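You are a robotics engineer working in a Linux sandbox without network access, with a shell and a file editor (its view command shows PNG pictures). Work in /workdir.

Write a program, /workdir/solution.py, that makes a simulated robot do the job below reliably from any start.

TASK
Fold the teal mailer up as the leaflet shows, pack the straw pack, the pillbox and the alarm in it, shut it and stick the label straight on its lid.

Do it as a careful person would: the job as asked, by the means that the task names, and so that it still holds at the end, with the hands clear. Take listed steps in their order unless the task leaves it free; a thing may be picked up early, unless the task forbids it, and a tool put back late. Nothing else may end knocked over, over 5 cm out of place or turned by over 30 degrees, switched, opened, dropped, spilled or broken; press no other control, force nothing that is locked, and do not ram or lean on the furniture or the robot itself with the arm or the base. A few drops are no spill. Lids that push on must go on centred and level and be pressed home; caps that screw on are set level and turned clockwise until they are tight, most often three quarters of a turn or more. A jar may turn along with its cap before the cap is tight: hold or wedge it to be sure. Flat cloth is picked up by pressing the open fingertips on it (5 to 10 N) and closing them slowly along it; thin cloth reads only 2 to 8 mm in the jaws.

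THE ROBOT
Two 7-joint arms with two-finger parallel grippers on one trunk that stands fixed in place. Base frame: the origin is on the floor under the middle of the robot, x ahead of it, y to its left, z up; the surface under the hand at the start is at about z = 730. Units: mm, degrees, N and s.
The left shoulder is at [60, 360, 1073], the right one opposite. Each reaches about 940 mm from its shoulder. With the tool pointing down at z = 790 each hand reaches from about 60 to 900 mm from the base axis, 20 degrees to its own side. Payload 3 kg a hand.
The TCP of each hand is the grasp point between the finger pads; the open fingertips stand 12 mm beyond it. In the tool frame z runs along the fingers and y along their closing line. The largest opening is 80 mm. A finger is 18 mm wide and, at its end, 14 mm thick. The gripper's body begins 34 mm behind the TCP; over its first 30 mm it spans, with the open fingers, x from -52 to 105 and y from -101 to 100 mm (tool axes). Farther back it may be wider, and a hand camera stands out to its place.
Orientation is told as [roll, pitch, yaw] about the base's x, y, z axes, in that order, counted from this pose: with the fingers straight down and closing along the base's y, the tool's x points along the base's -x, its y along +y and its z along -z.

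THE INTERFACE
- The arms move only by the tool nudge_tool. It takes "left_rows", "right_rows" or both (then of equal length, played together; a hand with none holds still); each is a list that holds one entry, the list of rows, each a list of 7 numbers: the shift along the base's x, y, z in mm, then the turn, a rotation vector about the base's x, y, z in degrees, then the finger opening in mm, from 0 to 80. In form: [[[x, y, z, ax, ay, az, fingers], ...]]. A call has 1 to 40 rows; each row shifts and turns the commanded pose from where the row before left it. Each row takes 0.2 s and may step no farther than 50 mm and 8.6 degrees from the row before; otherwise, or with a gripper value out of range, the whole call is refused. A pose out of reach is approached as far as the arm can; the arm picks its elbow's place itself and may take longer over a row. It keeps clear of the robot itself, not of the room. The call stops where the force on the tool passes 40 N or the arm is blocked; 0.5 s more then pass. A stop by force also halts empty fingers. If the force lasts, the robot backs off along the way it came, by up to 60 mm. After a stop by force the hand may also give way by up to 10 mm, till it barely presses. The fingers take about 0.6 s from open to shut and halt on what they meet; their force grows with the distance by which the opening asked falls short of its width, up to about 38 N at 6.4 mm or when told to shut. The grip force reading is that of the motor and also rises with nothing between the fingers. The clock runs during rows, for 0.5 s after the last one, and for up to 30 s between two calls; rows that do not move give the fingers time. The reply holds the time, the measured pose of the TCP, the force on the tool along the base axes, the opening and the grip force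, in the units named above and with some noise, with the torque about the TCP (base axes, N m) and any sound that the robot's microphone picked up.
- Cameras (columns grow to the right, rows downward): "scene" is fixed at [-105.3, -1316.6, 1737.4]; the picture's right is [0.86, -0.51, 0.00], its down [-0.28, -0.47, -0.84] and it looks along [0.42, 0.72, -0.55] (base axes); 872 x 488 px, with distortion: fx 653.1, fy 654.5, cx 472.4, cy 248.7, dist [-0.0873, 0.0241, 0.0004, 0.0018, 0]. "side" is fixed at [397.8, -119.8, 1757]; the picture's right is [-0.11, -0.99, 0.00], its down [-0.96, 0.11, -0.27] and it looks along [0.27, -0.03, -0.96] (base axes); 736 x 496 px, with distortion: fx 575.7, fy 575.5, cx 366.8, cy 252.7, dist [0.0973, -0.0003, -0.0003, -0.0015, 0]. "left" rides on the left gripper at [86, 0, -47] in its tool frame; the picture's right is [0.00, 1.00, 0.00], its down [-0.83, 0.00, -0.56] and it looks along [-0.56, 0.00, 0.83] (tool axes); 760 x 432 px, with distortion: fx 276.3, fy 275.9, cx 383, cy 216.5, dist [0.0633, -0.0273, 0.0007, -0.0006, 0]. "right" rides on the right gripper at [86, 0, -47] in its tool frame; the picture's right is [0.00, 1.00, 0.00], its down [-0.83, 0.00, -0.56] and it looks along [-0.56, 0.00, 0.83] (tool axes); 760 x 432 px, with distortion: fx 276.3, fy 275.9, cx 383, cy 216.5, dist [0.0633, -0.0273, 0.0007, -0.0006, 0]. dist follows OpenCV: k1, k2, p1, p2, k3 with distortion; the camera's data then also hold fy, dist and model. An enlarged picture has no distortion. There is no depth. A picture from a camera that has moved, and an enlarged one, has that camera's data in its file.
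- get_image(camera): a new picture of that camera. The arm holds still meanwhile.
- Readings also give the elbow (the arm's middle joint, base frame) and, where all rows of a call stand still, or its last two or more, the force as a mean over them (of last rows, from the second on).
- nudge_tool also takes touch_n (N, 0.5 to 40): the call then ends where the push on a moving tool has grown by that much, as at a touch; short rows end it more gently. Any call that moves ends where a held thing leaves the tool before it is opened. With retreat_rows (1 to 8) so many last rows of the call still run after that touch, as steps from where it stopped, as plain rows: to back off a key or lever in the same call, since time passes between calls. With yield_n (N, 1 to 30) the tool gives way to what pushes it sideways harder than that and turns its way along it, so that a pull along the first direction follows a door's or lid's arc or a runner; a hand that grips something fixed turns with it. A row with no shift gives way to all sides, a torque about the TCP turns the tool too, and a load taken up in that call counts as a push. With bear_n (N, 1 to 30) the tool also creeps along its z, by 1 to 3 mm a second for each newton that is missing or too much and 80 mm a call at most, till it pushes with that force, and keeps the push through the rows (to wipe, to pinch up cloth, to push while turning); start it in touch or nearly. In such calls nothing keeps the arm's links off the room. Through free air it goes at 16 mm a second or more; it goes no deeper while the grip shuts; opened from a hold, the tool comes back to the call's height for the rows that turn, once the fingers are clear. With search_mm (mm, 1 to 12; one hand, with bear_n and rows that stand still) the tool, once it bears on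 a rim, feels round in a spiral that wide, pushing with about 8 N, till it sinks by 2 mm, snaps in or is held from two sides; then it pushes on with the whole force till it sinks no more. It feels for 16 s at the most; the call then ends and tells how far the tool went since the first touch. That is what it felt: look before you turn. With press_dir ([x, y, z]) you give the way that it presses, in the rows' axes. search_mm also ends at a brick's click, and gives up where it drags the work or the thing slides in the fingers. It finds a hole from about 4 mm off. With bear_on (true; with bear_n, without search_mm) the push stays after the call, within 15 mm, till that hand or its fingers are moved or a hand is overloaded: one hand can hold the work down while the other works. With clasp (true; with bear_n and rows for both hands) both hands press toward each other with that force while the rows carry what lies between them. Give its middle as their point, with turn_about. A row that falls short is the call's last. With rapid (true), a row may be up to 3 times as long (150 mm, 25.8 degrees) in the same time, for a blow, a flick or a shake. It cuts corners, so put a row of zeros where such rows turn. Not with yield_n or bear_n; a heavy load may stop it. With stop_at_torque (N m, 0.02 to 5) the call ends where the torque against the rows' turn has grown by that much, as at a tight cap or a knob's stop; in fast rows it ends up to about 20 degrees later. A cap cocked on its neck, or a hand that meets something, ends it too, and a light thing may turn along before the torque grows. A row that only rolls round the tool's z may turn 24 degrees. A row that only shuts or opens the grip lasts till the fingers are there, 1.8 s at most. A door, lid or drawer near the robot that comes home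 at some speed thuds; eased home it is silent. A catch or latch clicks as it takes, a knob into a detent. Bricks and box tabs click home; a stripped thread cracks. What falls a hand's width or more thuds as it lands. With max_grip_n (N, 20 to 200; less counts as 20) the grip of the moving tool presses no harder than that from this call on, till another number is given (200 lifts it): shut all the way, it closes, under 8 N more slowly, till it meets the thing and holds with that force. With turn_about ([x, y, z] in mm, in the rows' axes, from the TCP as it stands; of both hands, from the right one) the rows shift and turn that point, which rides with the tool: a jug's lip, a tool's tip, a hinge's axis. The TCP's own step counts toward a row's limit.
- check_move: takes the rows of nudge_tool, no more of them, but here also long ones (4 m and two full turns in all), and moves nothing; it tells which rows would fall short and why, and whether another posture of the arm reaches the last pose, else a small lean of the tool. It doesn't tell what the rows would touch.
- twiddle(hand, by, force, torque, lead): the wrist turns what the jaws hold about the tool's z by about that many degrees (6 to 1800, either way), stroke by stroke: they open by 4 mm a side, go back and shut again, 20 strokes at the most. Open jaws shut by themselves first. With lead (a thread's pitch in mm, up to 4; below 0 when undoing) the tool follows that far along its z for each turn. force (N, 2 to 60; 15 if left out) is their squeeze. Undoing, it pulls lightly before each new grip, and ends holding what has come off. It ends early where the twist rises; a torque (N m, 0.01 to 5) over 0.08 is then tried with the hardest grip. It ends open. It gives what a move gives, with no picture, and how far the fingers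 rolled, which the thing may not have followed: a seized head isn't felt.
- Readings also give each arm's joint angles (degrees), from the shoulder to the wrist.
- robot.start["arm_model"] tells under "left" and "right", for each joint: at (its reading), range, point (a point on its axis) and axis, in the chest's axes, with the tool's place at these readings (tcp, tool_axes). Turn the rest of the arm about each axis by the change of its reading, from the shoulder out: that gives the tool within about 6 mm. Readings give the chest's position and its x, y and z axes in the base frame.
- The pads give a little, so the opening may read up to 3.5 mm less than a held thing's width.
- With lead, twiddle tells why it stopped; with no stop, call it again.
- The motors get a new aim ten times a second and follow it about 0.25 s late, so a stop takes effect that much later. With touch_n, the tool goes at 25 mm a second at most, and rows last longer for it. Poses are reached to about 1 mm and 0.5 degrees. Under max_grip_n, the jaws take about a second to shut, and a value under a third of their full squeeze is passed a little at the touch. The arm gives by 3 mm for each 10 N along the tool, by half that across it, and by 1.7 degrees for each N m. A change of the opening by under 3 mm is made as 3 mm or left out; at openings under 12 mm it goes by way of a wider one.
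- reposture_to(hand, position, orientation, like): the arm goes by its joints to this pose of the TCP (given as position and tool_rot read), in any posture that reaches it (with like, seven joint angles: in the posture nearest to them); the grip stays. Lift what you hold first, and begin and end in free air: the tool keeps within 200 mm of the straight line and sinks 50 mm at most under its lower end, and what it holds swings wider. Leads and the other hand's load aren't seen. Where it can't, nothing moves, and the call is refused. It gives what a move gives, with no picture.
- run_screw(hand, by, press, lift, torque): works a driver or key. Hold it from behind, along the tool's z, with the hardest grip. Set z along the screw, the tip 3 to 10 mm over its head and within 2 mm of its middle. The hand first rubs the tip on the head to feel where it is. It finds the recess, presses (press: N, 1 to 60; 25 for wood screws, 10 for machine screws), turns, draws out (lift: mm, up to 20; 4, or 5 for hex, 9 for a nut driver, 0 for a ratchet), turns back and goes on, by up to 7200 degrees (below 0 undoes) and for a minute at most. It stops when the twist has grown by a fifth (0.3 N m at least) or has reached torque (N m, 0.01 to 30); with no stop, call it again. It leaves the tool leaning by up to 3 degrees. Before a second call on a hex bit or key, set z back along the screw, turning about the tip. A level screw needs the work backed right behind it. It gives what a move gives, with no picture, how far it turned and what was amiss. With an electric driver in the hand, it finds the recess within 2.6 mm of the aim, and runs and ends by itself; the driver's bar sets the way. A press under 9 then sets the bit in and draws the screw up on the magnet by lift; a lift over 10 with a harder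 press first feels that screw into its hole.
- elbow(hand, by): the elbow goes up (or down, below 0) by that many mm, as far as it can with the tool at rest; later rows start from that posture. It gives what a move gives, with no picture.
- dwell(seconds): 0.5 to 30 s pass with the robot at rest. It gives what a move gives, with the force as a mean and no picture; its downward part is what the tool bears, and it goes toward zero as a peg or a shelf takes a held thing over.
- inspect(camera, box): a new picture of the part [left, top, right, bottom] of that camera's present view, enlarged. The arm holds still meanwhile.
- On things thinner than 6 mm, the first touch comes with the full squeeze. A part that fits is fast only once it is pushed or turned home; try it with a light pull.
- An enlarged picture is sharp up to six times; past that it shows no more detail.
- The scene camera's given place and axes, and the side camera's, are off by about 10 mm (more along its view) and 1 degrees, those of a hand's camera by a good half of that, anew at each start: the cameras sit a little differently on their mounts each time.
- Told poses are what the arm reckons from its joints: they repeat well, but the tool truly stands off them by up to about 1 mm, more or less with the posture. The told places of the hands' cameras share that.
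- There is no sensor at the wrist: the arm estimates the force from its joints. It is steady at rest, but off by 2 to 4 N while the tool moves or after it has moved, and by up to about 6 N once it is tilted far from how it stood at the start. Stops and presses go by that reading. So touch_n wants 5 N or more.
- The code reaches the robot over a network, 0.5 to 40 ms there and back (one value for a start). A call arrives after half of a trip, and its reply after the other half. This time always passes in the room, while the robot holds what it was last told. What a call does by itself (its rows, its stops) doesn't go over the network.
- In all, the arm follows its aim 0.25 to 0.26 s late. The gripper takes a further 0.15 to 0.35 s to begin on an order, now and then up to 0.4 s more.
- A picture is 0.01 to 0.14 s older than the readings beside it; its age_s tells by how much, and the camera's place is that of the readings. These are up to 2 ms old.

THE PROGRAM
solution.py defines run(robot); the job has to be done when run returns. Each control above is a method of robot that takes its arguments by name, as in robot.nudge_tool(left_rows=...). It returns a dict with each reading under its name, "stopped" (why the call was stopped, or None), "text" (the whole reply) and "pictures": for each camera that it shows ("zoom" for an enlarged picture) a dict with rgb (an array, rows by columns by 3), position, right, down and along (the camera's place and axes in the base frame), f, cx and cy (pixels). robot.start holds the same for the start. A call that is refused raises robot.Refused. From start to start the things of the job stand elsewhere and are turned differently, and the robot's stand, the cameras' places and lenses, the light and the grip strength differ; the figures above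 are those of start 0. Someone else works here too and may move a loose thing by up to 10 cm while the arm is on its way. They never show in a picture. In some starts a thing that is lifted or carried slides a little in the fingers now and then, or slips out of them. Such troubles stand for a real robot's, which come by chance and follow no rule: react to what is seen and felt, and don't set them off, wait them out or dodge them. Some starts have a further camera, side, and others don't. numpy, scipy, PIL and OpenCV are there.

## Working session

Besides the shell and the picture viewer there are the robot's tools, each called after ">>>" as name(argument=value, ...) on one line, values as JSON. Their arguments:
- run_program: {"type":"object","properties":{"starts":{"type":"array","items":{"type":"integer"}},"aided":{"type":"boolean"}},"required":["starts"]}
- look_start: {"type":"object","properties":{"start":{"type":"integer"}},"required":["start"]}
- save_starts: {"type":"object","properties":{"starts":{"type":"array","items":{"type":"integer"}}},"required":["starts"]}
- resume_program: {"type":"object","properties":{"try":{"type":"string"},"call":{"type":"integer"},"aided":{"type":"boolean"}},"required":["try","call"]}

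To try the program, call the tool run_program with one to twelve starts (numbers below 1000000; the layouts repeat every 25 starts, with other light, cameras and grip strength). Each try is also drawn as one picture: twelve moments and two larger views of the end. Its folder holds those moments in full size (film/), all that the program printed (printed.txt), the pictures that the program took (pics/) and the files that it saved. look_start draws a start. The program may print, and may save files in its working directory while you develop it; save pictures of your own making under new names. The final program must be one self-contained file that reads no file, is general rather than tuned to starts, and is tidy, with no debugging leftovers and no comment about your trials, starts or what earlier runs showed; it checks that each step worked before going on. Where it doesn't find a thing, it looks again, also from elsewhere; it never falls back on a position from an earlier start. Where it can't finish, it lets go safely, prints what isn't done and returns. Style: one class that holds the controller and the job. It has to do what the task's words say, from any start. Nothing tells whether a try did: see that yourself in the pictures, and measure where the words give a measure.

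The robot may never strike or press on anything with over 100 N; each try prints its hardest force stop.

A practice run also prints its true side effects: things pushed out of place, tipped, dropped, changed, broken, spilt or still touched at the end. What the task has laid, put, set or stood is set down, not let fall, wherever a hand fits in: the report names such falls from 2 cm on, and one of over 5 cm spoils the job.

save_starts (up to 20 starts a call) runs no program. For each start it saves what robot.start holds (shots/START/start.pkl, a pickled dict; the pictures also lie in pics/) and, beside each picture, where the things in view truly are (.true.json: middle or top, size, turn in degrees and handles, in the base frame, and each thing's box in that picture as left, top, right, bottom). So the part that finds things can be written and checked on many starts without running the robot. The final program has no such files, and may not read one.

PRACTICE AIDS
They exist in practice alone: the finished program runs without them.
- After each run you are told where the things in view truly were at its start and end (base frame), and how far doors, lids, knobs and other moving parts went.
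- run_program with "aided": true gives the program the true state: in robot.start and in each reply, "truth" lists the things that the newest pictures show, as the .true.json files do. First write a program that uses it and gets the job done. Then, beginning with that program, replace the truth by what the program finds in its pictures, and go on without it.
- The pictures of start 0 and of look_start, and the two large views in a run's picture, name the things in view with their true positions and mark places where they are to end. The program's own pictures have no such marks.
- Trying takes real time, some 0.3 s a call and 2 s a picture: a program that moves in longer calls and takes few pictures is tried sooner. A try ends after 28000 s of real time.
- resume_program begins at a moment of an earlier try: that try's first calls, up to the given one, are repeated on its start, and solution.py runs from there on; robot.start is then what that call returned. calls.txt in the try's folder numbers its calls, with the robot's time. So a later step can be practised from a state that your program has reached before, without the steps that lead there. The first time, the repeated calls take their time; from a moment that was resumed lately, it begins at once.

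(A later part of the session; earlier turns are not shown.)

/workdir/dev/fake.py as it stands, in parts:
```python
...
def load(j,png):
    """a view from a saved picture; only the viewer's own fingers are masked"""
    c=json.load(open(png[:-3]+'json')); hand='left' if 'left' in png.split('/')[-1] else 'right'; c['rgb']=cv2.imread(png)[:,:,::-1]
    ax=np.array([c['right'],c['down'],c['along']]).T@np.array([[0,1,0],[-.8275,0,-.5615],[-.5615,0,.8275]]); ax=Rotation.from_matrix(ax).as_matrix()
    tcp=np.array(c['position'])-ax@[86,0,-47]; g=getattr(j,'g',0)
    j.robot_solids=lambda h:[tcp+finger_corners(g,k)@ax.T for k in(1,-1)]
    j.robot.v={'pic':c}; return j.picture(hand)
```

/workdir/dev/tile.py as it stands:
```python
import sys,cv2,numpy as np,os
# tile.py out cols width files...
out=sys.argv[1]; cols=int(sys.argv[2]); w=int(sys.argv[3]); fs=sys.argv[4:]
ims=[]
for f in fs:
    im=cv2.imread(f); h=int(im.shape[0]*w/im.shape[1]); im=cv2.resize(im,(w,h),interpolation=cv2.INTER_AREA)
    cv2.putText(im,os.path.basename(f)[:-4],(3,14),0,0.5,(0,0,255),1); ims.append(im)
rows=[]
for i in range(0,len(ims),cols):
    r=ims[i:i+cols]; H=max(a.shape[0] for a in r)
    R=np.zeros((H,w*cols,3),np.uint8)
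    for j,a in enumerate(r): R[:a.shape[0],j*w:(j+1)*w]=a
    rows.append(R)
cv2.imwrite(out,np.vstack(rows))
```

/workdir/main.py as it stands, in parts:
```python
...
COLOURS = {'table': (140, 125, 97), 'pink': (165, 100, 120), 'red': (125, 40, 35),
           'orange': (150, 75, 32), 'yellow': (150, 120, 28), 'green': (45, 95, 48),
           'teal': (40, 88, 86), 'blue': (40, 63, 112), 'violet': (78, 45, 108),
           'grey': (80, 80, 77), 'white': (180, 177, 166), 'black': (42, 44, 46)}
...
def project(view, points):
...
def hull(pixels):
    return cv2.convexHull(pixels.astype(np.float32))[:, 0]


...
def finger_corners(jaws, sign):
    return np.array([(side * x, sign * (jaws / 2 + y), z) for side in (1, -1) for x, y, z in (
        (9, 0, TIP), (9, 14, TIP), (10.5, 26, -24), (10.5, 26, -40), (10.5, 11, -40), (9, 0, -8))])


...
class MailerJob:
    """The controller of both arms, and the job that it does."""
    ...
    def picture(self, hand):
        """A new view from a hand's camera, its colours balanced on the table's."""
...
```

```bash
cd /workdir; cat src/h_job.py; cat dev/wrap.py
```

```text
    # ------------------------------------------------------------------------ the items

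    def holds(self, width):
        return abs(self.reading['left_gripper_width'] + 1.5 - width) < 6

    def reach_for(self, name):
        """Brings the left hand close over an item, following it if it has been moved; gives the grip."""
        height = 120
        for _ in range(8):
            grip = self.best_grip(name)
            goal = posed(self.things[name], [grip[0]])[0]
            if height == 120:
                self.prepare('left', goal)
            self.travel('left', lifted(goal, height))
            seen = self.find_thing(name, [self.picture('left')], self.things[name])
            if seen is None:
                self.locate(name)
                height = 120
                continue
            steady = near(self.things[name], seen, 6, 5, 180)
            self.things[name] = self.things[name] + offset_to(self.things[name], seen, 180)
            if steady and height == 40:
                return grip
            height = 40
        raise RuntimeError(f'the {name} could not be made out')

    def pick_up(self, name):
        for _ in range(4):
            grip, width, awkward = self.reach_for(name)
            goal = posed(self.things[name], [grip])[0]
            self.move({'left': [lifted(goal, 40), lifted(goal, 22)]}, 15)
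            if not self.feel('left', [goal], touch_n=8):
                self.set_jaws('left', 0)
                self.feel('left', [lifted(self.aim['left'], 12)])
                if self.holds(width):
                    self.carrier = 'left'
                    return grip, width, awkward
                self.feel('left', [gripping(goal, 0)], touch_n=8)
                self.set_jaws('left', 80)
            self.shift('left', 60)
        raise RuntimeError(f'the {name} could not be gripped')

    def check_hold(self, width):
        if not self.holds(width):
            self.carrier = None
            raise RuntimeError('the item slipped out of the fingers')

    def release_at(self, goal, width):
        self.check_hold(width)
        self.feel('left', [gripping(goal, 0)], touch_n=7)
        self.set_jaws('left', min(80, width + 8))
        self.carrier = None

    def set_down(self, name, place, grip, width):
        """Sets an item down at a place, or where it lay before if something is in the way there."""
        for spot in (place, self.things[name]):
            goal = posed(spot, [grip])[0]
            self.prepare('left', goal)
            self.travel('left', lifted(goal, 32, 0), 25)
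            self.check_hold(width)
            if not self.feel('left', [lifted(goal, 7, 0)], touch_n=7):
                break
        self.release_at(goal, width)
        self.things[name] = spot
        self.shift('left', 60, 15)

    def park(self, name, sweep):
        grip, width, _ = self.pick_up(name)
        self.set_down(name, self.parking_place(name, grip, sweep), grip, width)

    def clear_way(self, sweep):
        """Moves the items that lie in a sweep out of it."""
        for name in sorted(self.in_way(sweep), key=lambda name: -self.things[name][1]):
            self.attempt(partial(self.park, name, sweep), {}, lambda: not self.interrupted)

    def pack(self, name):
        """Lays an item on what is in the mailer already."""
        grip, width, awkward = self.pick_up(name)
        if awkward > 10:
            self.set_down(name, self.parking_place(name, grip, self.lid_sweep(self.place)), grip, width)
            grip, width, _ = self.pick_up(name)
        length, breadth, _, height = THINGS[name][0]
        corners = (block_corners((length, breadth, 0, height)) - grip[0]) @ grip[1]
        shift = -corners[:, 0].mean()
        try:
            self.travel('left', posed(self.place, packing_path(shift, width, self.stack)['bring'][0], -1)[0], 25)
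            self.check_hold(width)
            slide = self.find_held(name, [self.picture(hand) for hand in HANDS], 'left', corners)
            path = packing_path(shift - (0 if slide is None else slide[0]), width, self.stack)
            self.strokes(-1, path, 'approach')
        except RuntimeError:
            if self.carrier and self.holds(width):
                self.set_down(name, self.things[name], grip, width)
            self.carrier = None
            raise
        self.release_at(posed(self.place, path['lower'][0], -1)[0], width)
        self.strokes(-1, path, 'leave')

    def packed(self, name):
        """Whether an item shows on top of what was in the mailer; if so, it counts as packed."""
        (length, breadth, _, height), colours = THINGS[name][:2]
        corners = block_corners((min(length, 70), breadth - 8, self.stack + height))
        place, share = fit_solid(self.views, colours.replace(' teal', ''),
                                 lambda place: placed(place, corners), self.place, (6, 6, 4))
        if share < 0.5 or not near(self.place, place, 45, 30):
            return False
        self.stack += height
        del self.things[name]
        return True

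    # ------------------------------------------------------------------------ moving the mailer

    def push_blank(self, goal):
        """Moves the flat blank toward a place between shut fingertips in two opposite corners."""
        way = between(self.place, goal)
        count, cage = self.cage_plan(way)
        if count < 2:
            raise RuntimeError('the hands cannot get at the blank')

        def tips(places, z, out=0):
            return {hand: [posed(place, [caging(*cage[hand], z, out)])[0] for place in places] for hand in HANDS}

        way = way[:count]
        self.arrange(tips(way, 0))
        self.move(tips(way[:1], 80, 10))
        self.move(tips(way[:1], 16, 10), 25)
        self.move(tips(way[:1], 3, 10), 3)
        self.touch_table(*HANDS)
        self.move(tips(way[:1], 1.7, 10), 2)
        self.trim_heights()
        self.move(tips(way[:1], 1.3), 2, touch_n=15)
        for first in range(1, count, 5):
            self.trim_heights()
            self.move(tips(way[first:first + 5], 1.3), 5, 1.5, touch_n=15)
            self.place = way[first:first + 5][-1]
        self.move(tips(way[-1:], 2.5, 5), 3)

    def bring_blank(self):
        """Gets the flat blank to where its front wall overhangs the table."""
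        for _ in range(8):
            route = self.blank_route()
            self.clear_way(self.whole_sweep(route))
            if near(self.place, self.wall_place, 12, 4) and self.overhang(self.place) > 22:
                return
            self.attempt(partial(self.push_blank, route[1]), {}, lambda: True)
        raise RuntimeError('the blank does not get to the edge of the table')

    def slide(self, goal):
        """Takes the mailer to a place by its front wall."""
        way = between(self.place, goal)
        grip = clamp(0, 40, 0, 3)
        grips = {side: [posed(place, [grip], side)[0] for place in way] for side in SIDES}
        side = min(SIDES, key=lambda side: overreach(self.arms[SIDES[side]], grips[side] + [lifted(grips[side][0], 80)]))
        hand, other, start = SIDES[side], SIDES[-side], gripping(grips[side][0], 44)
        aside = self.rests(place=(goal[0], side * max(side * place[1] + 40 for place in way), -90))[other]
        self.arrange({hand: [self.over(start)] + grips[side], other: [aside] * (len(way) + 1)})
        self.move({hand: [self.over(start), lifted(start, 50)], other: [aside] * 2}, 30)
        self.move({hand: [start]}, 15)
        self.pinch(hand)
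        self.move({hand: grips[side]}, 13, 3.1)
        self.place = way[-1]

    def keep_in_place(self):
        """Gets the mailer to where the present stage is done, and the items out of the way."""
        goal, sweep = self.lid_place, self.lid_sweep(self.lid_place)
        if min(self.fold[f'{side} outer wall'] for side in HANDS) < 90:
            goal = self.tray_place
            sweep += self.tray_sweep(goal) + sliding(TRAY_BOXES, self.place, goal)
        self.clear_way(sweep + sliding(TRAY_BOXES[1:], self.place, goal))
        if not near(self.place, goal, 22, 7):
            self.attempt(partial(self.slide, goal), {}, lambda: near(self.place, goal, 15, 5))

    # ------------------------------------------------------------------------ folding

    def attempt(self, action, expected, done, tries=4):
        """Repeats an action till a look, in which some creases may have changed, shows it done."""
        for _ in range(tries):
            try:
                action()
                self.interrupted = False
            except RuntimeError as trouble:
                print(f'Interrupted: {trouble}')
                self.interrupted = True
            self.look(expected)
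            if done():
                return
        raise RuntimeError(f'no success in {tries} tries')

    def box_attempt(self, action, expected, done):
        def in_place():
            self.keep_in_place()
            action()

        self.attempt(in_place, expected, done)

    def follow_path(self, side, path, hold_bend=SET_TIME):
        """The strokes of a path that come after its approach."""
        for name in list(path)[1:]:
            self.strokes(side, path, name)
            if name == 'bend':
                self.wait(hold_bend)

    def crease(self, side, path, hold, hold_bend=SET_TIME):
        self.begin_holding(side, path, hold)
        self.follow_path(side, path, hold_bend)

    def make_room(self):
        self.choose_places()
        self.look()
        sweep = self.whole_sweep(self.blank_route())
        self.clear_way(sweep)
        for name in ITEMS:
            if self.best_grip(name)[2] > 10:
                self.attempt(partial(self.park, name, sweep), {}, lambda: not self.interrupted)

    def raise_front_wall(self):
        def action():
            if self.fold['front wall'] < 10:
                self.bring_blank()
            self.crease(-1, front_wall_path(), 'beside the floor')

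        self.attempt(action, {'front wall': 85}, lambda: self.fold['front wall'] > 72)

    def raise_back_wall(self):
        def action():
            raising = back_raising(self.fold['back wall'], self.fold['back wall'] + self.fold['lid'])
            path, lowering = back_wall_path(raising), tilting(BACK_CLAMP, raising[:, 0], BACK_PIVOT)
            self.begin_clamping(-1, path, BACK_CLAMP, lowering[0], BACK_CLAMP)
            self.work(1, lowering[::-1], 10)
            self.strokes(-1, path, 'enter')
            self.pinch('left')
            poses, speed, spin = path['rise']
            self.move({'left': posed(self.place, poses, -1), 'right': posed(self.place, lowering)}, speed, spin)
            for stroke in ('bend', 'right'):
                self.strokes(-1, path, stroke)
                self.wait(SET_TIME)
            self.strokes(-1, path, 'ease')
            self.unpinch('left')
            self.strokes(-1, path, 'leave')

        self.attempt(action, {'back wall': 84, 'lid': -12},
                     lambda: self.fold['back wall'] > 72 and self.fold['lid'] > -35)

    def fold_ear(self, side, end):
        ear = f'{SIDES[side]} {end} ear'
        self.box_attempt(partial(self.crease, side, back_ear_path() if end == 'back' else front_ear_path(), 'outer wall'),
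                         {ear: 90}, lambda: self.fold[ear] > 55)

    def roll(self, side):
        """Rolls a side over the ears, and pushes it down till its tab clicks into the floor."""
        hand, path, rolled = SIDES[side], roll_path(), self.fold[f'{SIDES[-side]} outer wall'] > 45
        grasp = clamp(forward=-1)
        raising = tilting(grasp, np.linspace(0, 8.5 if rolled else 6, 4), -94 if rolled else -215)
        self.begin_clamping(side, path, clamp(forward=6), raising[-1], grasp)
        self.work(-side, raising, 6, 3)
        self.strokes(side, path, 'wedge')
        self.work(-side, raising[::-1] + [lifted(grasp, -2.5)], 4, 3)
        self.pinching[self.holder] = self.aim[self.holder]
        self.strokes(side, path, 'lift', 'over')
        self.unpinch(self.holder)
        self.work(-side, [REST], 25)
        self.holder, self.clicked = None, False
        self.strokes(side, path, 'down')
        for _ in range(4):
            self.feel(hand, posed(self.place, path['pinch'][0], side))
            self.bear(hand, 29, 14)
            self.set_jaws(hand, 20 if self.clicked else 22)
            self.bear(hand, 29, 8)
            if self.clicked:
                break
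        self.set_jaws(hand, 30)
        self.strokes(side, path, 'leave')

    def roll_side(self, side):
        name = SIDES[side]
        rolled = {f'{name} {part}': 90.0 for part in ('outer wall', 'wall top', 'inner wall')}
        self.clicked = False
        self.box_attempt(partial(self.roll, side), rolled,
                         lambda: self.clicked and self.fold[f'{name} outer wall'] > 78)
        rolled.update({f'{name} front ear': 90.0, f'{name} back ear': 90.0})
        self.fold.update(rolled)
        self.bent -= set(rolled)

    def fold_flap(self):
        def action():
            path = flap_path(self.fold['lid'], self.fold['tuck flap'])
            self.begin_holding(-1, path, 'top of the front wall')
            self.pinch('left')
            self.strokes(-1, path, 'bend')
            self.wait(SET_TIME)
            self.strokes(-1, path, 'ease')
            self.unpinch('left')
            self.strokes(-1, path, 'leave')

        self.box_attempt(action, {'lid': -58, 'tuck flap': FLAP_REST},
                         lambda: self.fold['lid'] < -40 and self.fold['tuck flap'] > 50)

    def fold_wing(self, side):
        def action():
            self.begin_clamping(side, path, clamp(right=0))
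            self.follow_path(side, path)

        path, wing = wing_path(), f'{SIDES[side]} lid wing'
        self.box_attempt(action, {wing: 92, 'lid': self.fold['lid']}, lambda: self.fold[wing] > 75)

    def pack_item(self, name):
        self.box_attempt(partial(self.pack, name), {}, partial(self.packed, name))

    def raise_lid(self):
        self.box_attempt(partial(self.crease, -1, lid_raising_path(), 'top of the side wall', 3),
                         {'lid': 0}, lambda: self.fold['lid'] > -25)

    def press_lid(self, x, y, force, seconds=0):
        """Presses on the shut lid with the left fingertips."""
        touch = pose((-x, y, LID_TOP), tool(0), 0)
        self.travel('left', posed(self.place, [lifted(touch, 25)], -1)[0])
        self.press(-1, touch, force)
        if seconds:
            self.wait(seconds)
        self.work(-1, [lifted(touch, 10)], 3)

    def shut(self):
        if self.fold['lid'] < 70:
            path = closing_path()
            self.begin_holding(-1, path, 'top of the side wall')
            self.work(-1, *path['curl'], touch_n=15)
            self.feel('left', posed(self.place, path['home'][0], -1), 4, 4, touch_n=15)
            self.bear('left', 12, 10)
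            self.wait(3)
            self.shift('left', 10, 3)
            self.rest()
        self.press_lid(-30, -40, 14, SET_TIME)

    def shut_lid(self):
        self.attempt(self.shut, {'lid': 90}, lambda: self.fold['lid'] > 86)

    # ------------------------------------------------------------------------ the label

    def peel_label(self):
        """Takes the label by its tab, and carries it over the lid; gives how it lies in the jaws."""
        path, laying = peeling_path(), posed(self.place, poses_of(laying_path()))
        for _ in range(4):
            self.travel('right', posed(self.things['label'], [pose((0, -40, 190), tool(0), 0)])[0])
            seen = self.find_thing('label', [self.picture('right')])
            if seen is None:
                self.locate('label')
                continue
            steady = near(self.things['label'], seen, 10, 6)
            self.things['label'] = seen
            if not steady:
                continue
            self.jump('right', posed(seen, poses_of(path)) + laying)
            for poses, speed, spin in path.values():
                self.move({'right': posed(seen, poses)}, speed, spin)
            self.carrier = 'right'
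            watch = posed(self.place, [LABEL_WATCH, LABEL_PIN])
            self.arrange({'right': laying, 'left': watch[:1] * 2 + watch[1:] * (len(laying) - 2)})
            self.move({'right': laying[:2], 'left': watch[:1] * 2}, 20)
            slide = self.find_held('label', [self.picture('left')], 'right', LABEL_HELD)
            if slide is not None:
                return slide
            self.carrier = None
            self.rest()
        raise RuntimeError('the label could not be peeled off')

    def lay_label(self):
        x, z, skew = self.peel_label()
        x, z, skew = (value if abs(value) > 4 else 0 for value in (x, z, skew))
        path = {name: ([(tcp - axes @ turn([0, -skew, 0]) @ [x, 0, z], axes @ turn([0, -skew, 0]), jaws)
                        for tcp, axes, jaws in poses], speed, spin)
                for name, (poses, speed, spin) in laying_path().items()}
        self.work(1, path['approach'][0][-1:], 10)
        self.strokes(1, path, 'lay')
        pin = posed(self.place, [LABEL_PIN])[0]
        behind = frame(self.place)[1][:, 1]
        self.move({'left': [(pin[0] + 58 * behind + 80 * UP, *pin[1:]), lifted(pin, 14)]}, 25)
        self.move({'left': [lifted(pin, -1)]}, 2)
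        self.bear('left', 10, keep=True)
        self.carrier = None
        self.strokes(1, path, 'release', 'leave', 'away')
        self.shift('left', 10, 3)
        self.move({'left': [(pin[0] + 58 * behind + 80 * UP, *pin[1:])]}, 25)

    def label_place(self):
        """The label's offset from where it belongs on the lid, or None if it does not show there."""
        goal = np.r_[placed(self.place, (LABEL_X, 0)), self.place[2]]
        corners = block_corners((*THINGS['label'][0][:2], LID_TOP + 1))
        place, share = fit_solid(self.views, 'white', lambda place: placed(place, corners), goal, (8, 8, 6))
        return offset_to(goal, place) if share > 0.5 else None

    def stick_label(self):
        self.attempt(self.lay_label, {'lid': 90}, lambda: self.label_place() is not None, 2)

    def smooth_label(self):
        def action():
            for y in (28, 8, -12, -30):
                self.press_lid(LABEL_X, y, 9)
            self.press_lid(-30, -40, 14, 3)

        self.attempt(action, {'lid': 90}, lambda: not self.interrupted and self.fold['lid'] > 86)
        offset = self.label_place()
        if offset is None or not near((0, 0, 0), offset, 15, 6):
            raise RuntimeError('the label does not lie straight on the lid')

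    # ------------------------------------------------------------------------ the job

    def steps(self):
        return [('find the things', self.survey),
                ('make room', self.make_room),
                ('raise the front wall', self.raise_front_wall),
                ('raise the back wall', self.raise_back_wall),
                *[(f'fold in the {name} {end} ear', partial(self.fold_ear, side, end))
                  for side, name in SIDES.items() for end in ('back', 'front')],
                *[(f'roll the {name} side over', partial(self.roll_side, side)) for side, name in SIDES.items()],
                ('fold the tuck flap', self.fold_flap),
                *[(f'fold the {name} wing', partial(self.fold_wing, side)) for side, name in SIDES.items()],
                *[(f'pack the {name}', partial(self.pack_item, name)) for name in ITEMS],
                ('raise the lid', self.raise_lid),
                ('shut the lid', self.shut_lid),
                ('stick the label on', self.stick_label),
                ('smooth the label down', self.smooth_label)]

    def run(self):
        steps = self.steps()
        for number, (_, step) in enumerate(steps):
            try:
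                step()
            except (RuntimeError, self.robot.Refused) as trouble:
                print(f'Gave up ({trouble}). Not done: {"; ".join(what for what, _ in steps[number:])}.')
                self.let_go()
                return
        print('The mailer is folded, packed, shut and labelled.')

    def let_go(self):
        """Leaves the hands open, empty and clear of everything, as far as they can still move."""
        self.settle(*HANDS)
        self.carrier = self.holder = None
        try:
            self.rise()
        except (RuntimeError, self.robot.Refused) as trouble:
            print(f'The hands could not be taken clear: {trouble}')


def run(robot):
    MailerJob(robot).run()
import sys,pickle,time,traceback,numpy as np
sys.path.insert(0,'/workdir')
import main; from main import *
np.set_printoptions(precision=1,suppress=True,linewidth=220)
LOG=open('log.txt','w')
def log(*a):
    print(*a,file=LOG); LOG.flush()
class Proxy:
    def __init__(s,robot): s._r=robot; s.n=0; s.truth={}; s.fresh={}; s.start=robot.start; s.Refused=robot.Refused; s.pics=0; s.note(robot.start)
    def note(s,r):
        s.fresh={t['name']:t for t in r.get('truth') or []}; s.truth.update(s.fresh)
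    def __getattr__(s,name):
        f=getattr(s._r,name)
        def g(**k):
            s.n+=1; r=f(**k); s.note(r)
            if r.get('stopped'): log('      STOP call',s.n,r['stopped'][:130])
            for key in r:
                if 'out of reach' in key: log('      SHORT call',s.n,key[:5],str(r[key])[:120])
            for l in r['text'].split('\n'):
                if any(w in l for w in('click','thud','crack','sound','heard')): log('      SOUND call',s.n,l[:120])
            return r
        return g
SHORT=lambda n:''.join(w[0] for w in n.split())
class Dev(MailerJob):
    def true_place(s):
        t=s.robot.truth; m=t.get('teal mailer')
        if not m: return None
        f=s.robot.fresh
        K={'front wall':(0,-51.5),'back wall':(0,51.5),'left outer wall':(-93.3,0),'right outer wall':(93.3,0)}
        K={k:v for k,v in K.items() if 'pivot' in f.get('teal mailer '+k,{})}
        if len(K)<2: return np.array([*m['centre'][:2],m['yaw']],float)
        a=np.array(list(K.values()),float)@[1,1j]; b=np.array([f['teal mailer '+k]['pivot'][:2] for k in K],float)@[1,1j]
        y=np.degrees(np.angle(((b-b.mean())*np.conj(a-a.mean())).sum())); y=m['yaw']+np.clip(wrap(y-m['yaw']),-.5,.5)
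        o=b.mean()-a.mean()*np.exp(1j*np.radians(y)); return np.array([o.real,o.imag,y])
    def true_fold(s,fresh=True): return {n[12:]:t['now'] for n,t in (s.robot.fresh if fresh else s.robot.truth).items() if 'now' in t and n.startswith('teal mailer ')}
    def perr(s):
        p=s.true_place()
        if p is None: return ''
        e=offset_to(s.place,p); return np.r_[placed((0,0,-s.place[2]),e[:2]),e[2]]
    def look(s,expected=()):
        s.seen={}; t0=time.process_time()
        try: super().look(expected)
        finally:
            T=s.true_fold(False)
            log('   look c%d t%.0f'%(s.robot.n,s.reading['t']),s.place,'err',s.perr(),'share %.2f'%s.share,' '.join('%s%s %.0f/%s'%('*'*(n in expected),SHORT(n),s.fold[n],'%.0f'%T[n] if n in T else '?') for n in s.fold if n in s.bent or abs(T.get(n,0)-s.fold[n])>4),'cpu %.0f'%(time.process_time()-t0))
    def fit_mailer(s,*a,**k):
        s.share=super().fit_mailer(*a,**k); return s.share
    def touch_table(s,*h): super().touch_table(*h); log('      felt',{k:round(s.felt[k],1) for k in h},[s.reading[k+'_wrist_force'][2] for k in h])
    def trim_heights(s): log('      z',np.array([s.measured(h)[0][2]-TABLE-TIP-s.felt[h] for h in HANDS]),s.perr()); super().trim_heights()
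    def find_thing(s,name,views,about=None):
        p=super().find_thing(name,views,about); t=s.robot.truth.get(name)
        if len(views)!=2: log('      find',name,len(views),p,'err',None if p is None or not t else offset_to((*t['centre'][:2],t['yaw']),p,360 if name=='label' else 180))
        elif p is not None and t and not near((*t['centre'][:2],t['yaw']),p,20,181): log('      WRONG',name,p,t['centre'])
        return p
    def find_held(s,name,views,hand,corners):
        r=super().find_held(name,views,hand,corners); t=s.robot.truth.get(name); tcp,axes,_=s.measured(hand)
        log('      held',name,r,t and ((np.array(t['centre'])-tcp)@axes,corners.mean(0),t['yaw'],t['tilt'])); return r
    def status(s,tag,hands=HANDS):
        o,M=frame(s.place); T=s.true_fold(); out=[]
        for h in hands:
            tcp,ax,g=s.measured(h); F=np.array(s.reading[h+'_wrist_force'])@M
            if h==s.holder: out.append('%s F%s'%(h[0],F.round().astype(int)))
            elif tcp[2]<TABLE+TRAVEL-20: out.append('%s%s e%s F%s g%.0f/%.0f'%(h[0],((tcp+TIP*ax[:,2]-o)@M).round().astype(int),((tcp-s.aim[h][0])@M).round().astype(int),F.round().astype(int),g,s.reading[h+'_grasp_force']))
        gap=arm_gap(*[arm_balls(s.arms[h],s.joints(h)) for h in HANDS]); room=min(joint_room(s.arms[h],s.joints(h)) for h in HANDS)
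        log('     ',tag,'c%d'%s.robot.n,*out,s.perr(),' '.join('%s %.0f'%(SHORT(n),v) for n,v in T.items() if abs(v-s.fold.get(n,0))>4),'GAP %.0f'%gap if gap<30 else '','ROOM %.0f'%room if room<6 else '')
    def strokes(s,side,path,*names):
        for n in names: super().strokes(side,path,n); s.status(n)
    def approach(s,side,path): super().approach(side,path); s.status('approach')
    def bear(s,*a,**k): super().bear(*a,**k); s.status('bear')
    def pinch(s,*a): super().pinch(*a); s.status('pinch')
    def feel(s,*a,**k): r=super().feel(*a,**k); s.status('feel'); return r
    def reposture(s,h,goal,q):
        q0=s.joints(h); super().reposture(h,goal,q); m=np.abs(s.joints(h)-q).max(); m>15 and log('      posture',h,q0.round().astype(int),'->',q.round().astype(int),'miss %.0f'%m)
    def choose_places(s): super().choose_places(); log('   plan edge',s.edge,s.left_edge,'leaflet',s.leaflet,'blank',s.place,'wall',s.wall_place,'tray',s.tray_place,'lid',s.lid_place)
    def push_blank(s,goal): log('   push',s.place,'->',goal); super().push_blank(goal); s.status('pushed')
    def set_down(s,name,place,*a): log('   park',name,s.things[name],'->',place); super().set_down(name,place,*a)
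    def packed(s,name):
        r=super().packed(name); t=s.robot.truth.get(name); o,M=frame(s.place); log('   packed',name,r,t and ((np.array(t['centre'])-o)@M,wrap(t['yaw']-s.place[2],180),t['tilt'])); return r
    def label_place(s):
        r=super().label_place(); t=s.robot.truth.get('label'); o,M=frame(s.place); log('   label',r,t and ((np.array(t['centre'])-o)@M,wrap(t['yaw']-s.place[2]),t['tilt'],t['foot_top_z'])); return r
    def attempt(s,action,*a):
        def act():
            try: action()
            except RuntimeError as e:
                log('   INTERRUPTED',str(e)[:100],[f'{f.name}:{f.lineno}' for f in traceback.extract_tb(e.__traceback__)[1:] if 'main' in f.filename]); s.status('at'); raise
        super().attempt(act,*a)
    def steps(s):
        out=[]
        for i,(what,f) in list(enumerate(super().steps()))[s.first:s.last]:
            def g(i=i,what=what,f=f):
                s.save(i); log('STEP',i,what,'call',s.robot.n,'t',s.reading['t'])
                try: f()
                except BaseException as e: log('FAILED',what,repr(e)[:200]); raise
                s.save(i+1)
            out.append((what,g))
        return out
    def save(s,i):
        d={k:v for k,v in s.__dict__.items() if k not in('robot','reading','views')}; d['calls']=s.robot.n; d['truth']=s.robot.truth
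        pickle.dump(d,open('state_%02d.pkl'%i,'wb'))
def go(robot,first=0,last=99,state=None,cls=None):
    p=Proxy(robot); cls=cls or Dev
    if state:
        d=pickle.load(open('/workdir/runs/%s/state_%02d.pkl'%(state,first),'rb')); j=cls.__new__(cls); j.__dict__.update(d); j.robot=p; j.reading=robot.start; p.n=d['calls']; p.truth={**d['truth'],**p.truth}; j.views=[]; j.pinching=j.pinching or {}
    else: j=cls(p)
    j.first,j.last=first,last; t=time.time()
    if last<99: print("(partial run: steps %d..%d only)"%(first,last-1))
    j.run(); log('END call',p.n,'t',j.reading['t'],'real %.0f'%(time.time()-t)); return j
```

```bash
cd /workdir; ls runs/067_start5 | head -40; cat runs/067_start5/pics/499_left.json | head -c 900; echo; sed -n '/STEP 8/,/STEP 10/p' runs/067_start5/log.txt | cut -c1-170; sed -n '/STEP 15/,$p' runs/067_start5/log.txt | cut -c1-190
```

```text
calls.txt
film
film.png
log.txt
pics
printed.txt
solution.py
state_00.pkl
state_01.pkl
state_02.pkl
state_03.pkl
state_04.pkl
state_05.pkl
state_06.pkl
state_07.pkl
state_08.pkl
state_09.pkl
state_10.pkl
state_11.pkl
state_12.pkl
state_13.pkl
state_14.pkl
state_15.pkl
state_16.pkl
state_17.pkl
state_18.pkl
state_19.pkl
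{"position": [546.8, 409.8, 917.1], "right": [0.0361, 0.9993, -0.0036], "down": [0.8249, -0.0278, 0.5646], "along": [0.5642, -0.0234, -0.8254], "f": 276.3, "cx": 383.0, "cy": 216.5, "fy": 275.9, "dist": [0.0633, -0.0273, 0.0007, -0.0006, 0], "model": "radial", "age_s": 0.053}
STEP 8 roll the right side over call 189 t 461.1
      pinch c196 l F[ 0 -3 -1] [0.6 1.1 0.5] fw 84 rfe 94  
      approach c198 l F[ 0 -2 -2] r[248 -15  27] e[0 0 0] F[1 1 2] g0/23 [0.1 1.  0.5] fw 84 rfe 94  
      wedge c200 l F[ 1 -1 -1] r[222 -14  10] e[1 1 0] F[0 1 1] g0/23 [-0.9  0.7  0.2] fw 84 low 5 rfe 93  
      lift c202 l F[0 0 4] r[156 -21  93] e[0 0 1] F[1 0 1] g0/24 [0.3 1.6 0.4] riw 7 fw 91 rwt 8 row 58 rfe 93 rbe 89  
      over c203 l F[ 0 -1  5] r[ 91 -19  55] e[1 1 2] F[3 0 4] g80/0 [-0.4  1.6  0.3] rwt 64 rfe 93 row 90 riw 27 fw 91 rbe 91  
      feel c204 l F[-1 -1  5] r[ 91 -19  55] e[1 1 2] F[3 0 3] g80/0 [-0.4  1.6  0.3] rwt 64 rfe 93 row 90 riw 27 fw 91 rbe 91  
      down c208 r[ 83 -22  29] e[1 0 0] F[0 1 2] g44/1 [10.1  1.2  1.9] rfe 93 riw 61 row 90 rwt 77 rbe 90 fw 83  
      feel c209 r[ 90 -21  26] e[1 1 1] F[0 0 2] g9/5 [0.7 3.3 0.5] rfe 90 riw 110 row 90 rwt 70 rbe 90 fw 83  
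      SOUND call 210 heard: click
      bear c210 r[ 89 -21  20] e[0 0 0] F[ 7 -3 28] g10/6 [-0.3  4.1  0.2] rfe 90 row 90 riw 92 rwt 88 rbe 89 fw 88  
      bear c212 r[ 88 -19  20] e[0 0 0] F[ 6 -8 30] g20/0 [-0.6  4.2  0.7] rfe 90 riw 88 row 90 rwt 92 rbe 90 fw 88 bw 88  
      leave c214 r[191 -41 118] e[  1  -1 -12] F[0 1 1] g36/0 [-0.3  4.3  0.5] rwt 91 rfe 89 row 90 riw 88 rbe 89 fw 88  
   look c218 t524 [543.3  63.4 -88.6] err [ 1.4  1.6 -0.4] share 0.84 fw 89/88 bw 87/88 l -1/-3 rfe 98/89 rbe 96/89 *row 89/90 *rwt 90/91 *riw 90/88 lfe 89/90 lbe 89/87 c
STEP 9 roll the left side over call 218 t 524.4
      pinch c226 r F[1 0 1] [ 0.9 -0.8  0.1]   
      approach c228 l[-249  -15   26] e[-1  0  0] F[ 1 -2  1] g0/24 r F[0 0 1] [ 1.1 -0.9  0.1]   
      wedge c230 l[-222  -15   10] e[0 0 0] F[ 0 -2  0] g0/23 r F[0 0 1] [ 2.9 -0.9  0.2]   
      lift c232 l[-156  -21   93] e[0 1 1] F[-1 -1  1] g0/24 r F[2 1 4] [ 1.4  0.5 -0.1] liw 7 lwt 8 low 57  
      over c233 l[-91 -19  55] e[-1  1  1] F[-1 -2  1] g80/0 r F[0 2 4] [0.9 0.1 0.1] lwt 79 low 90 liw 10  
      feel c234 l[-91 -20  55] e[0 1 1] F[-1 -2  1] g80/0 r F[2 1 6] [0.9 0.1 0.1] lwt 79 low 90 liw 10  
      down c238 l[-83 -21  30] e[-1  1  1] F[-2 -2  1] g44/1 [-7.9 -0.7 -1.2] liw 38 low 89 lwt 98  
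      feel c239 l[-89 -21  27] e[0 1 2] F[0 0 3] g17/21 [-3.1  2.2  0.1] liw 87 low 90 lwt 80  
      bear c240 l[-89 -20  26] e[0 0 0] F[-4 -5 29] g17/20 [-3.1  2.2  0.1] liw 91 low 90 lwt 77  
      bear c242 l[-88 -20  21] e[0 0 0] F[-2 -5 30] g22/0 [0.9 3.1 0.1] liw 108 low 90 lwt 71  
      feel c243 l[-88 -21  22] e[ 1  1 -3] F[-1 -1 19] g10/16 [1.8 2.  0.6] low 90 liw 109 lwt 70  
      bear c244 l[-88 -21  22] e[0 0 0] F[-1 -1 29] g10/15 [1.9 2.2 0.2] low 90 liw 109 lwt 70  
      SOUND call 246 heard: click
      bear c246 l[-86 -20  19] e[0 0 0] F[-5 -7 31] g22/0 [1.9 2.2 0.2] liw 87 low 90 lwt 92  
      leave c248 l[-191  -42  119] e[ -1  -1 -11] F[ 1 -1 -1] g36/0 [ 1.4  1.6 -0.4] lwt 92 low 90 liw 87  
   look c252 t599 [544.   63.6 -88.4] err [ 1.6  0.9 -0.6] share 0.92 fw 91/90 bw 88/89 l -1/-3 lfe 84/90 lbe 89/89 *low 90/90 *lwt 90/92 *liw 90/87 cpu 1
STEP 10 fold the tuck flap call 252 t 599.0
STEP 15 pack the alarm call 433 t 912.3
      pinch c438 r[ 40 -54  37] e[ 0 -1  0] F[0 1 2] g3/30 [ 1.  -1.5  0.2] riw 84 rwt 95  
   look c445 t931 [476.3  -1.1 -89.6] err [ 0.4  1.2 -0.1] share 0.89 fw 90/90 bw 89/90 l -58/-60 tf 70/69 rwt 90/95 riw 90/84 rlw 95/94 llw 94/93 cpu 0
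      find alarm 1 [624.  414.    0.2] err [-12.    6.    0.2]
      find alarm 1 [620. 414.  34.] err [-16.   6.  34.]
      find alarm 1 [644.  416.  -10.5] err [  8.    8.  -10.5]
      find alarm 1 [648.5 412.   38.8] err [12.5  4.  38.8]
      find alarm 1 [644.2 419.8 -12.2] err [  8.2  11.8 -12.2]
      find alarm 1 [646.5 408.   -0.5] err [10.5  0.  -0.5]
      find alarm 1 [651. 413.  16.] err [15.  5. 16.]
      find alarm 1 None err None
      find alarm 4 [631.2 408.    4. ] err [-4.8  0.   4. ]
   INTERRUPTED the alarm could not be made out ['in_place:1825', 'pack:1711', 'pick_up:1662', 'reach_for:1658']
      at c473 [ 0.4  1.2 -0.1] rwt 95 riw 84  
   look c476 t972 [476.5  -0.4 -89.6] err [ 1.1  1.  -0.1] share 0.94 fw 90/90 bw 89/90 l -58/-60 tf 70/69 rwt 90/95 riw 90/84 rlw 95/94 llw 94/93 cpu 0
   packed alarm False (array([-407.2,  162.6,    7. ]), np.float64(89.5655758718724), 0)
      find alarm 1 [644.  412.   -7.8] err [ 8.   4.  -7.8]
      find alarm 1 [644. 409.   3.] err [8. 1. 3.]
      find alarm 1 [645. 410.   1.] err [9. 2. 1.]
      feel c485 l[-408  172    7] e[ 1  1 -1] F[-1 -3  0] g58/0 [ 1.5  1.1 -0.3] rwt 95 riw 84  
      feel c487 l[-408  172   19] e[ 1  1 -1] F[ 0 -2 -2] g39/30 [ 1.5  1.1 -0.3] rwt 95 riw 84  
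      held alarm [-16.1   4.6   0. ] (array([-10.4,   0.4,  13.2]), array([ 0. ,  0. , 12.8]), 90.0, 6)
      approach c491 l[-15   4  70] e[ 1  1 -1] F[ 1 -1 -1] g39/30 [ 1.4  0.9 -0.3] rwt 95  
      feel c492 l[-16   4  45] e[ 1  1 -1] F[0 0 0] g39/30 [ 1.4  0.9 -0.3] riw 84 rwt 95  
      leave c494 l[-16 -40 169] e[ 0  0 -1] F[-1 -1 -2] g45/0 [ 1.4  0.9 -0.3] rwt 95  
   look c498 t1002 [476.2  -0.6 -89.5] err [ 0.9  1.3 -0.2] share 0.92 fw 90/90 bw 89/90 l -58/-60 tf 70/69 rwt 90/95 riw 90/84 rlw 95/94 llw 94/93 cpu 1
   packed alarm True (array([-5.6,  3.9, 42. ]), np.float64(-0.4739148340859174), 0)
STEP 16 raise the lid call 498 t 1002.0
      bear c505 r F[ 1  0 19] [ 1.3  1.4 -0.3] riw 85 rwt 94  
      approach c507 l[-25 153  74] e[ 0 -1  1] F[-2 -1  0] g0/23 r F[ 1  0 19] [ 0.9  1.2 -0.1] riw 85 rwt 94  
      bend c508 l[-26   0 118] e[-1  0  2] F[-2  1  0] g0/23 r F[ 3  0 19] [ 1.4  1.8 -0.5] l 48 riw 85 rwt 94  
      leave c510 r F[ 3  1 18] [ 0.9  1.2 -0. ] riw 85 rwt 94 l 8  
   look c515 t1038 [476.2  -1.4 -89.3] err [ 0.6  1.8 -0.7] share 0.88 fw 90/90 bw 89/91 *l 11/8 tf 67/69 rwt 90/94 riw 90/85 rlw 97/94 llw 95/93 cpu 0
STEP 17 shut the lid call 515 t 1037.9
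      bear c522 r F[ 2 -2 20] [ 0.5  1.3 -0.5] riw 85 rwt 94  
      approach c524 l[ 15  46 167] e[0 0 0] F[-1 -1  0] g46/0 r F[ 2 -3 20] [ 0.4  1.3 -0.3] riw 85 rwt 94  
      STOP call 526 stopped in row 5 (left hand): the held thing left the tool; the commanded pose is now the measured one
      feel c526 l[ 13 -28  89] e[0 0 0] F[1 0 0] g46/0 r F[ 2 -1 20] [ 0.3  1.6 -0.2] tf 106 l 64 riw 85 rwt 94  
      bear c527 l[ 14 -27  81] e[0 0 0] F[ 0 -3 11] g46/0 r F[ 2  0 20] [ 0.5  1.9 -0.3] tf 104 l 70 riw 86 rwt 94 rlw 88  
      bear c538 l[-30 -39  64] e[0 0 0] F[-4 -1 14] g0/24 [12.1  5.   0.1] tf 88 l 91  
   look c544 t1098 [479.1 -12.1 -88.6] err [ 1.4  1.4 -0.5] share 0.90 fw 90/90 bw 89/90 *l 119/91 tf 67/88 rwt 90/94 riw 90/85 rlw 97/89 llw 95/93 cpu 1
STEP 18 stick the label on call 544 t 1097.8
      find label 1 [ 661.5 -336.  -105.5] err [1.5 3.  0.5]
      held label [ 4.5 -0.8 -6. ] (array([ 2.7,  3.2, 48.8]), array([ 0. , -1.3, 34.6]), -88.0, 43)
      lay c555 l[-90  91 191] e[0 1 1] F[-1 -1  0] g0/23 r[ 17 -22  84] e[-1 -1  0] F[ 3 -1 -1] g0/30 [ 1.2  1.4 -0.4] l 91 tf 88 rwt 94 rlw 89 riw 85  
      bear c558 l[22 26 71] e[0 0 0] F[-4 -5 10] g0/23 r[ 17 -22  84] e[ 0 -1  0] F[ 3  0 -1] g0/30 [ 1.2  1.5 -0.1] l 92 tf 88 rwt 94 rlw 89 riw 85  
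      release c559 l[23 26 71] e[ 0  0 -1] F[-3 -2  8] g0/23 r[ 17 -18  89] e[-1 -1  0] F[ 2 -2  0] g13/0 [ 1.2  1.5 -0.1] l 92 tf 88 rwt 94 rlw 89 riw 85  
      leave c560 l[23 26 71] e[ 0  0 -1] F[-4 -3 11] g0/23 r[ 18 -61 100] e[ 0 -1  0] F[1 0 0] g13/0 [ 1.2  1.5 -0.1] l 92 rwt 94 tf 88 rlw 89 riw 85  
      away c561 l[23 26 71] e[ 0  0 -1] F[-2 -3 11] g0/23 r[ 19 -71 196] e[ 1 -1  1] F[ 2 -1  0] g13/0 [1.5 1.4 0.1] l 92 rwt 94 rlw 89 riw 85 tf 88  
   look c566 t1146 [478.9 -12.2 -88.6] err [ 1.3  2.1 -0.2] share 0.81 fw 90/90 bw 89/91 *l 113/92 tf 67/88 rwt 90/94 riw 90/85 rlw 97/89 llw 95/93 cpu 1
   label [ 8.2  0.  -3. ] (array([24. ,  9.5, 65. ]), np.float64(-5.386910171923375), 2, [793.0, 797.0])
STEP 19 smooth the label down call 566 t 1145.7
      bear c571 l[22 29 66] e[0 0 0] F[-2 -1  9] g0/23 [ 1.7  1.7 -0.1] l 92 rwt 94 rlw 89 riw 85 tf 88  
      bear c577 l[21  9 65] e[0 0 0] F[-2 -3  9] g0/24 [ 1.7  1.7 -0.1] l 92 rwt 94 rlw 89 tf 88 riw 85  
      bear c583 l[ 21 -12  64] e[0 0 0] F[-2 -3  8] g0/23 [ 1.7  2.5 -0.4] l 92 tf 88 rlw 89 riw 85  
      bear c589 l[ 21 -30  63] e[0 0 0] F[-2 -3  9] g0/24 [ 1.7  2.5 -0.4] l 92 tf 88 rlw 89 riw 85  
      bear c595 l[-30 -40  64] e[0 0 0] F[-4 -5 14] g0/23 [ 1.9  2.6 -0.4] tf 88 l 92  
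   look c601 t1192 [479.7 -13.1 -88.6] err [ 1.4  1.3 -0.2] share 0.83 fw 90/89 bw 89/91 *l 124/92 tf 66/88 riw 90/85 rlw 97/89 llw 94/93 cpu 1
   label [ 7.8  0.  -7.5] (array([24.1,  8.7, 64. ]), np.float64(-5.447805487764839), 3, [792.0, 796.0])
FAILED smooth the label down RuntimeError('the label does not lie straight on the lid')
END call 601 t 1191.8 real 1414
```

```bash
cd /workdir; ls runs/067_start5/pics | sed -n '1,400p' | grep png | tr '\n' ' ' | tail -c 700; P=runs/067_start5/pics; python dev/tile.py /tmp/a.png 2 760 $P/605_*.png $P/499_left.png $P/501_left.png $P/408_*.png $P/539_*.png $P/540_*.png
```

```text
t.png 439_left.png 440_right.png 442_left.png 443_right.png 446_left.png 447_right.png 449_left.png 450_right.png 457_left.png 459_left.png 462_left.png 464_left.png 468_left.png 469_right.png 471_left.png 472_right.png 477_left.png 480_left.png 481_right.png 492_left.png 493_right.png 499_left.png 501_left.png 503_left.png 505_left.png 507_left.png 509_left.png 511_left.png 513_left.png 517_left.png 518_right.png 520_left.png 521_right.png 524_left.png 525_right.png 528_left.png 530_left.png 532_left.png 539_left.png 540_right.png 547_left.png 548_right.png 565_left.png 566_right.png 595_left.png 596_right.png 598_right.png 605_left.png 617_left.png 618_right.png 653_left.png 654_right.png 
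```

View /tmp/a.png

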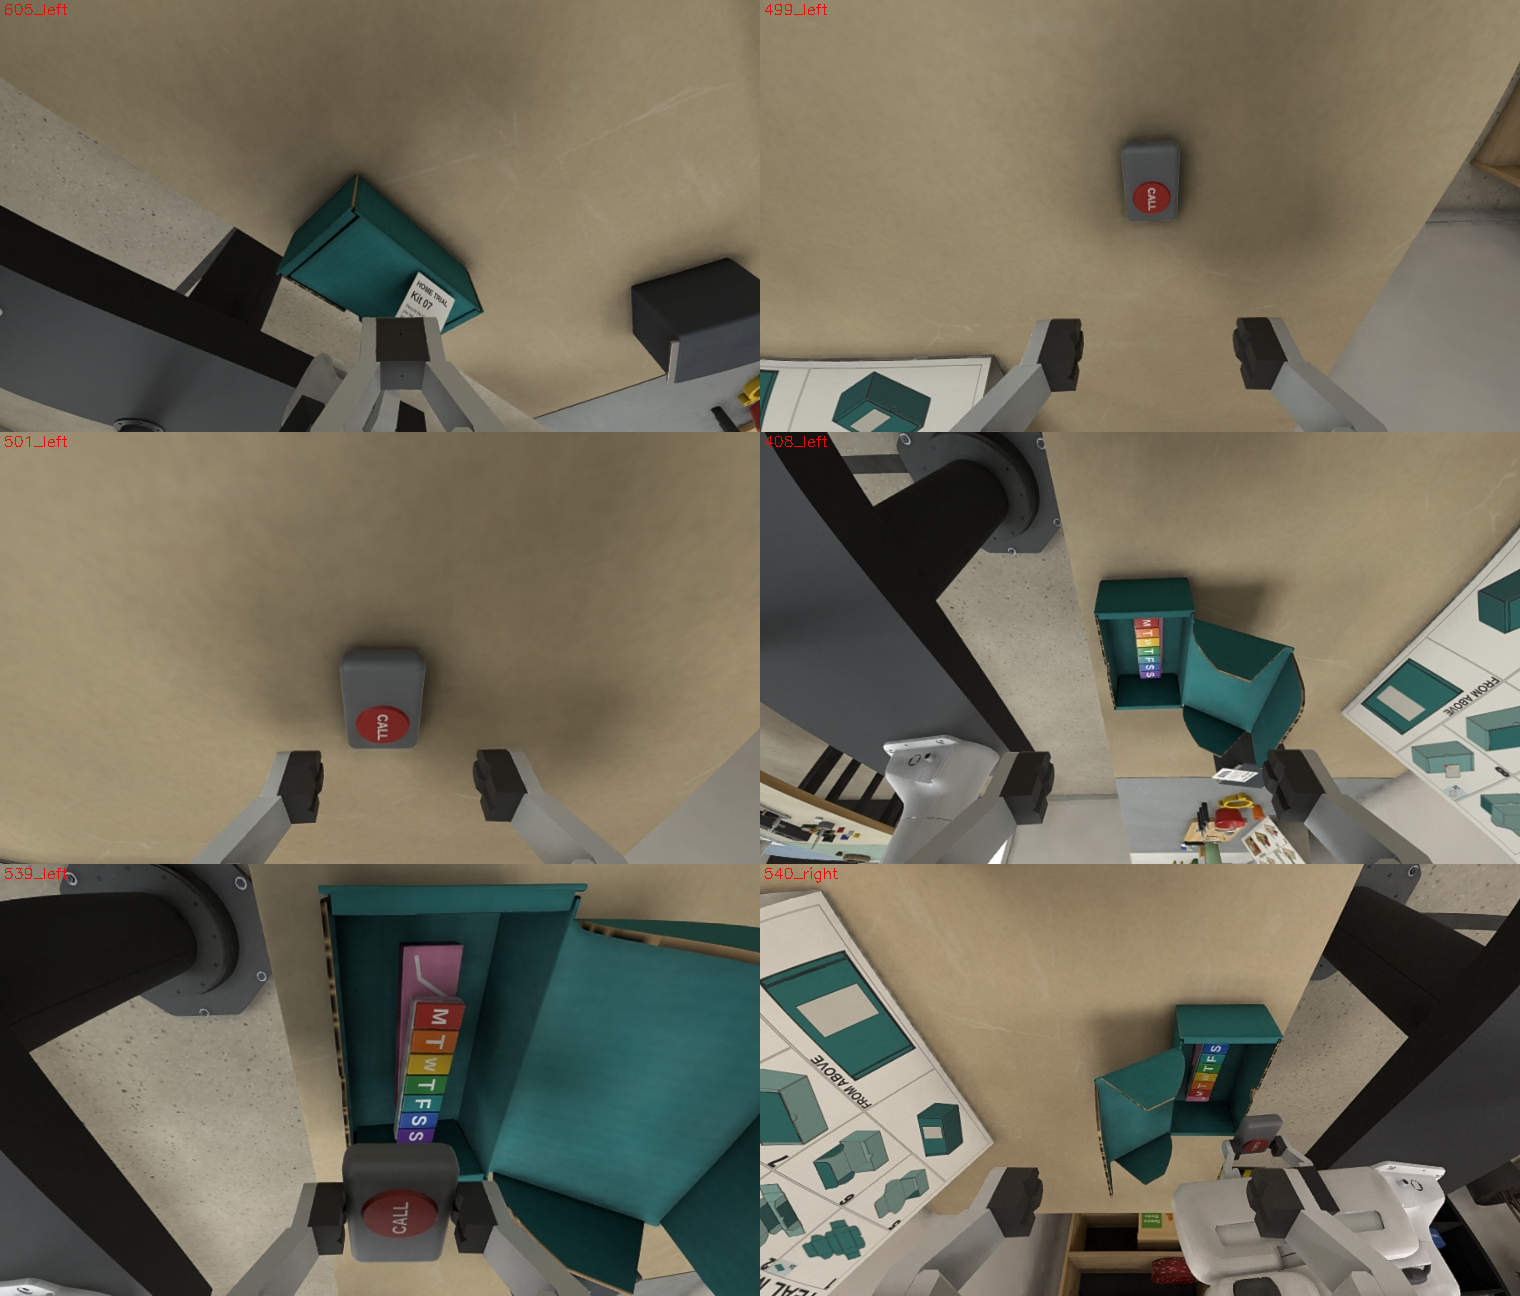

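```bash
cd /workdir; cat > dev/off.py <<'EOF'
"""Offline views from a run's pictures."""
import sys,pickle,json,glob,os,numpy as np,cv2
sys.path.insert(0,'/workdir')
import main; from main import *
np.set_printoptions(precision=1,suppress=True,linewidth=220)
class Fake:
    Refused=ValueError
    def get_image(s,camera): return {'pictures':{camera:s.shot}}
def job(run,step):
    d=pickle.load(open('/workdir/runs/%s/state_%02d.pkl'%(run,step),'rb')); j=MailerJob.__new__(MailerJob); j.__dict__.update(d); j.robot=Fake(); j.run_name=run; return j
def shot(path):
    d=json.load(open(path[:-4]+'.json')); d['rgb']=cv2.imread(path)[...,::-1].copy(); return d
def view_old(j,n,jaws=80):
    p=glob.glob('/workdir/runs/%s/pics/%03d_*.png'%(j.run_name,n))[0]; hand=p.split('_')[-1][:-4]; s=shot(p); j.robot.shot=s
    A=np.array([s['right'],s['down'],s['along']]); C=np.array([[0,1,0],[-.829,0,-.559],[-.559,0,.829]]); ax=Rotation.from_matrix(A.T@C).as_matrix(); tcp=np.array(s['position'])-ax@[86,0,-47]
    j.robot_solids=lambda viewer:[tcp+finger_corners(jaws,sg)@ax.T for sg in (1,-1)]
    j.measured=lambda h:(tcp,ax,jaws)
    return j.picture(hand)
def show_colours(v):
    return np.array(list(COLOURS.values()),np.uint8)[v['colours']]*np.where(v['free'][...,None]>0,1,0.4)
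def save(name,ims,cols=2):
    ims=[np.clip(i,0,255).astype(np.uint8) for i in ims]; ims+=[ims[0]*0]*(-len(ims)%cols)
    cv2.imwrite(name,np.vstack([np.hstack(ims[i:i+cols]) for i in range(0,len(ims),cols)])[...,::-1])
def draw(im,v,corners,col=(255,0,255)):
    cv2.polylines(im,[np.round(hull(project(v,corners))*8).astype(np.int32)],True,col,1,cv2.LINE_AA,3); return im
EOF
cat > dev/t_x.py <<'EOF'
from off import *
j=job('067_start5',15)
v=view_old(j,499); w=view_old(j,501)
for vv,pts in((v,[(391,160),(391,143),(440,200),(430,170),(500,200),(391,135),(355,180)]),(w,[(383,240),(383,222),(430,280),(383,210),(560,270),(335,280)])):
    print([vv['rgb'][y-1:y+2,x-1:x+2].mean((0,1)).round() for x,y in pts])
j=job('067_start5',14); a=view_old(j,408); b=view_old(j,409)
save('/tmp/a.png',[show_colours(x)[60:330,200:560] for x in (v,w,a,b)],4)
EOF
cd dev; python t_x.py; ls ../dev; ls ../shots | head -50 | tr '\n' ' '
```

```text
[array([63., 63., 61.], dtype=float32), array([49., 48., 44.], dtype=float32), array([87., 76., 57.], dtype=float32), array([65., 56., 42.], dtype=float32), array([92., 79., 59.], dtype=float32), array([59., 52., 40.], dtype=float32), array([82., 71., 55.], dtype=float32)]
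[array([68., 67., 65.], dtype=float32), array([46., 45., 42.], dtype=float32), array([60., 52., 38.], dtype=float32), array([58., 51., 39.], dtype=float32), array([89., 76., 57.], dtype=float32), array([86., 76., 58.], dtype=float32)]
__pycache__
arm.py
build.py
dry.py
e1.py
e2.py
ed.py
fake.py
geo.py
lay.py
lib.py
m.png
m2.png
model.py
mont.py
off.py
ortho.png
ortho.py
paths.py
post.py
seq.py
summ.py
t_arm.py
t_cal.py
t_col.py
t_edge.py
t_feas.py
t_find.py
t_geo.py
t_ik.py
t_lab.py
t_lab2.py
t_leaf.py
t_post.py
t_roll.py
t_trace.py
t_wall.py
t_wing.py
t_x.py
tile.py
tr.py
wrap.py
0 1 10 11 12 13 14 15 16 17 18 19 2 20 21 22 23 24 3 4 5 6 7 8 9 
```

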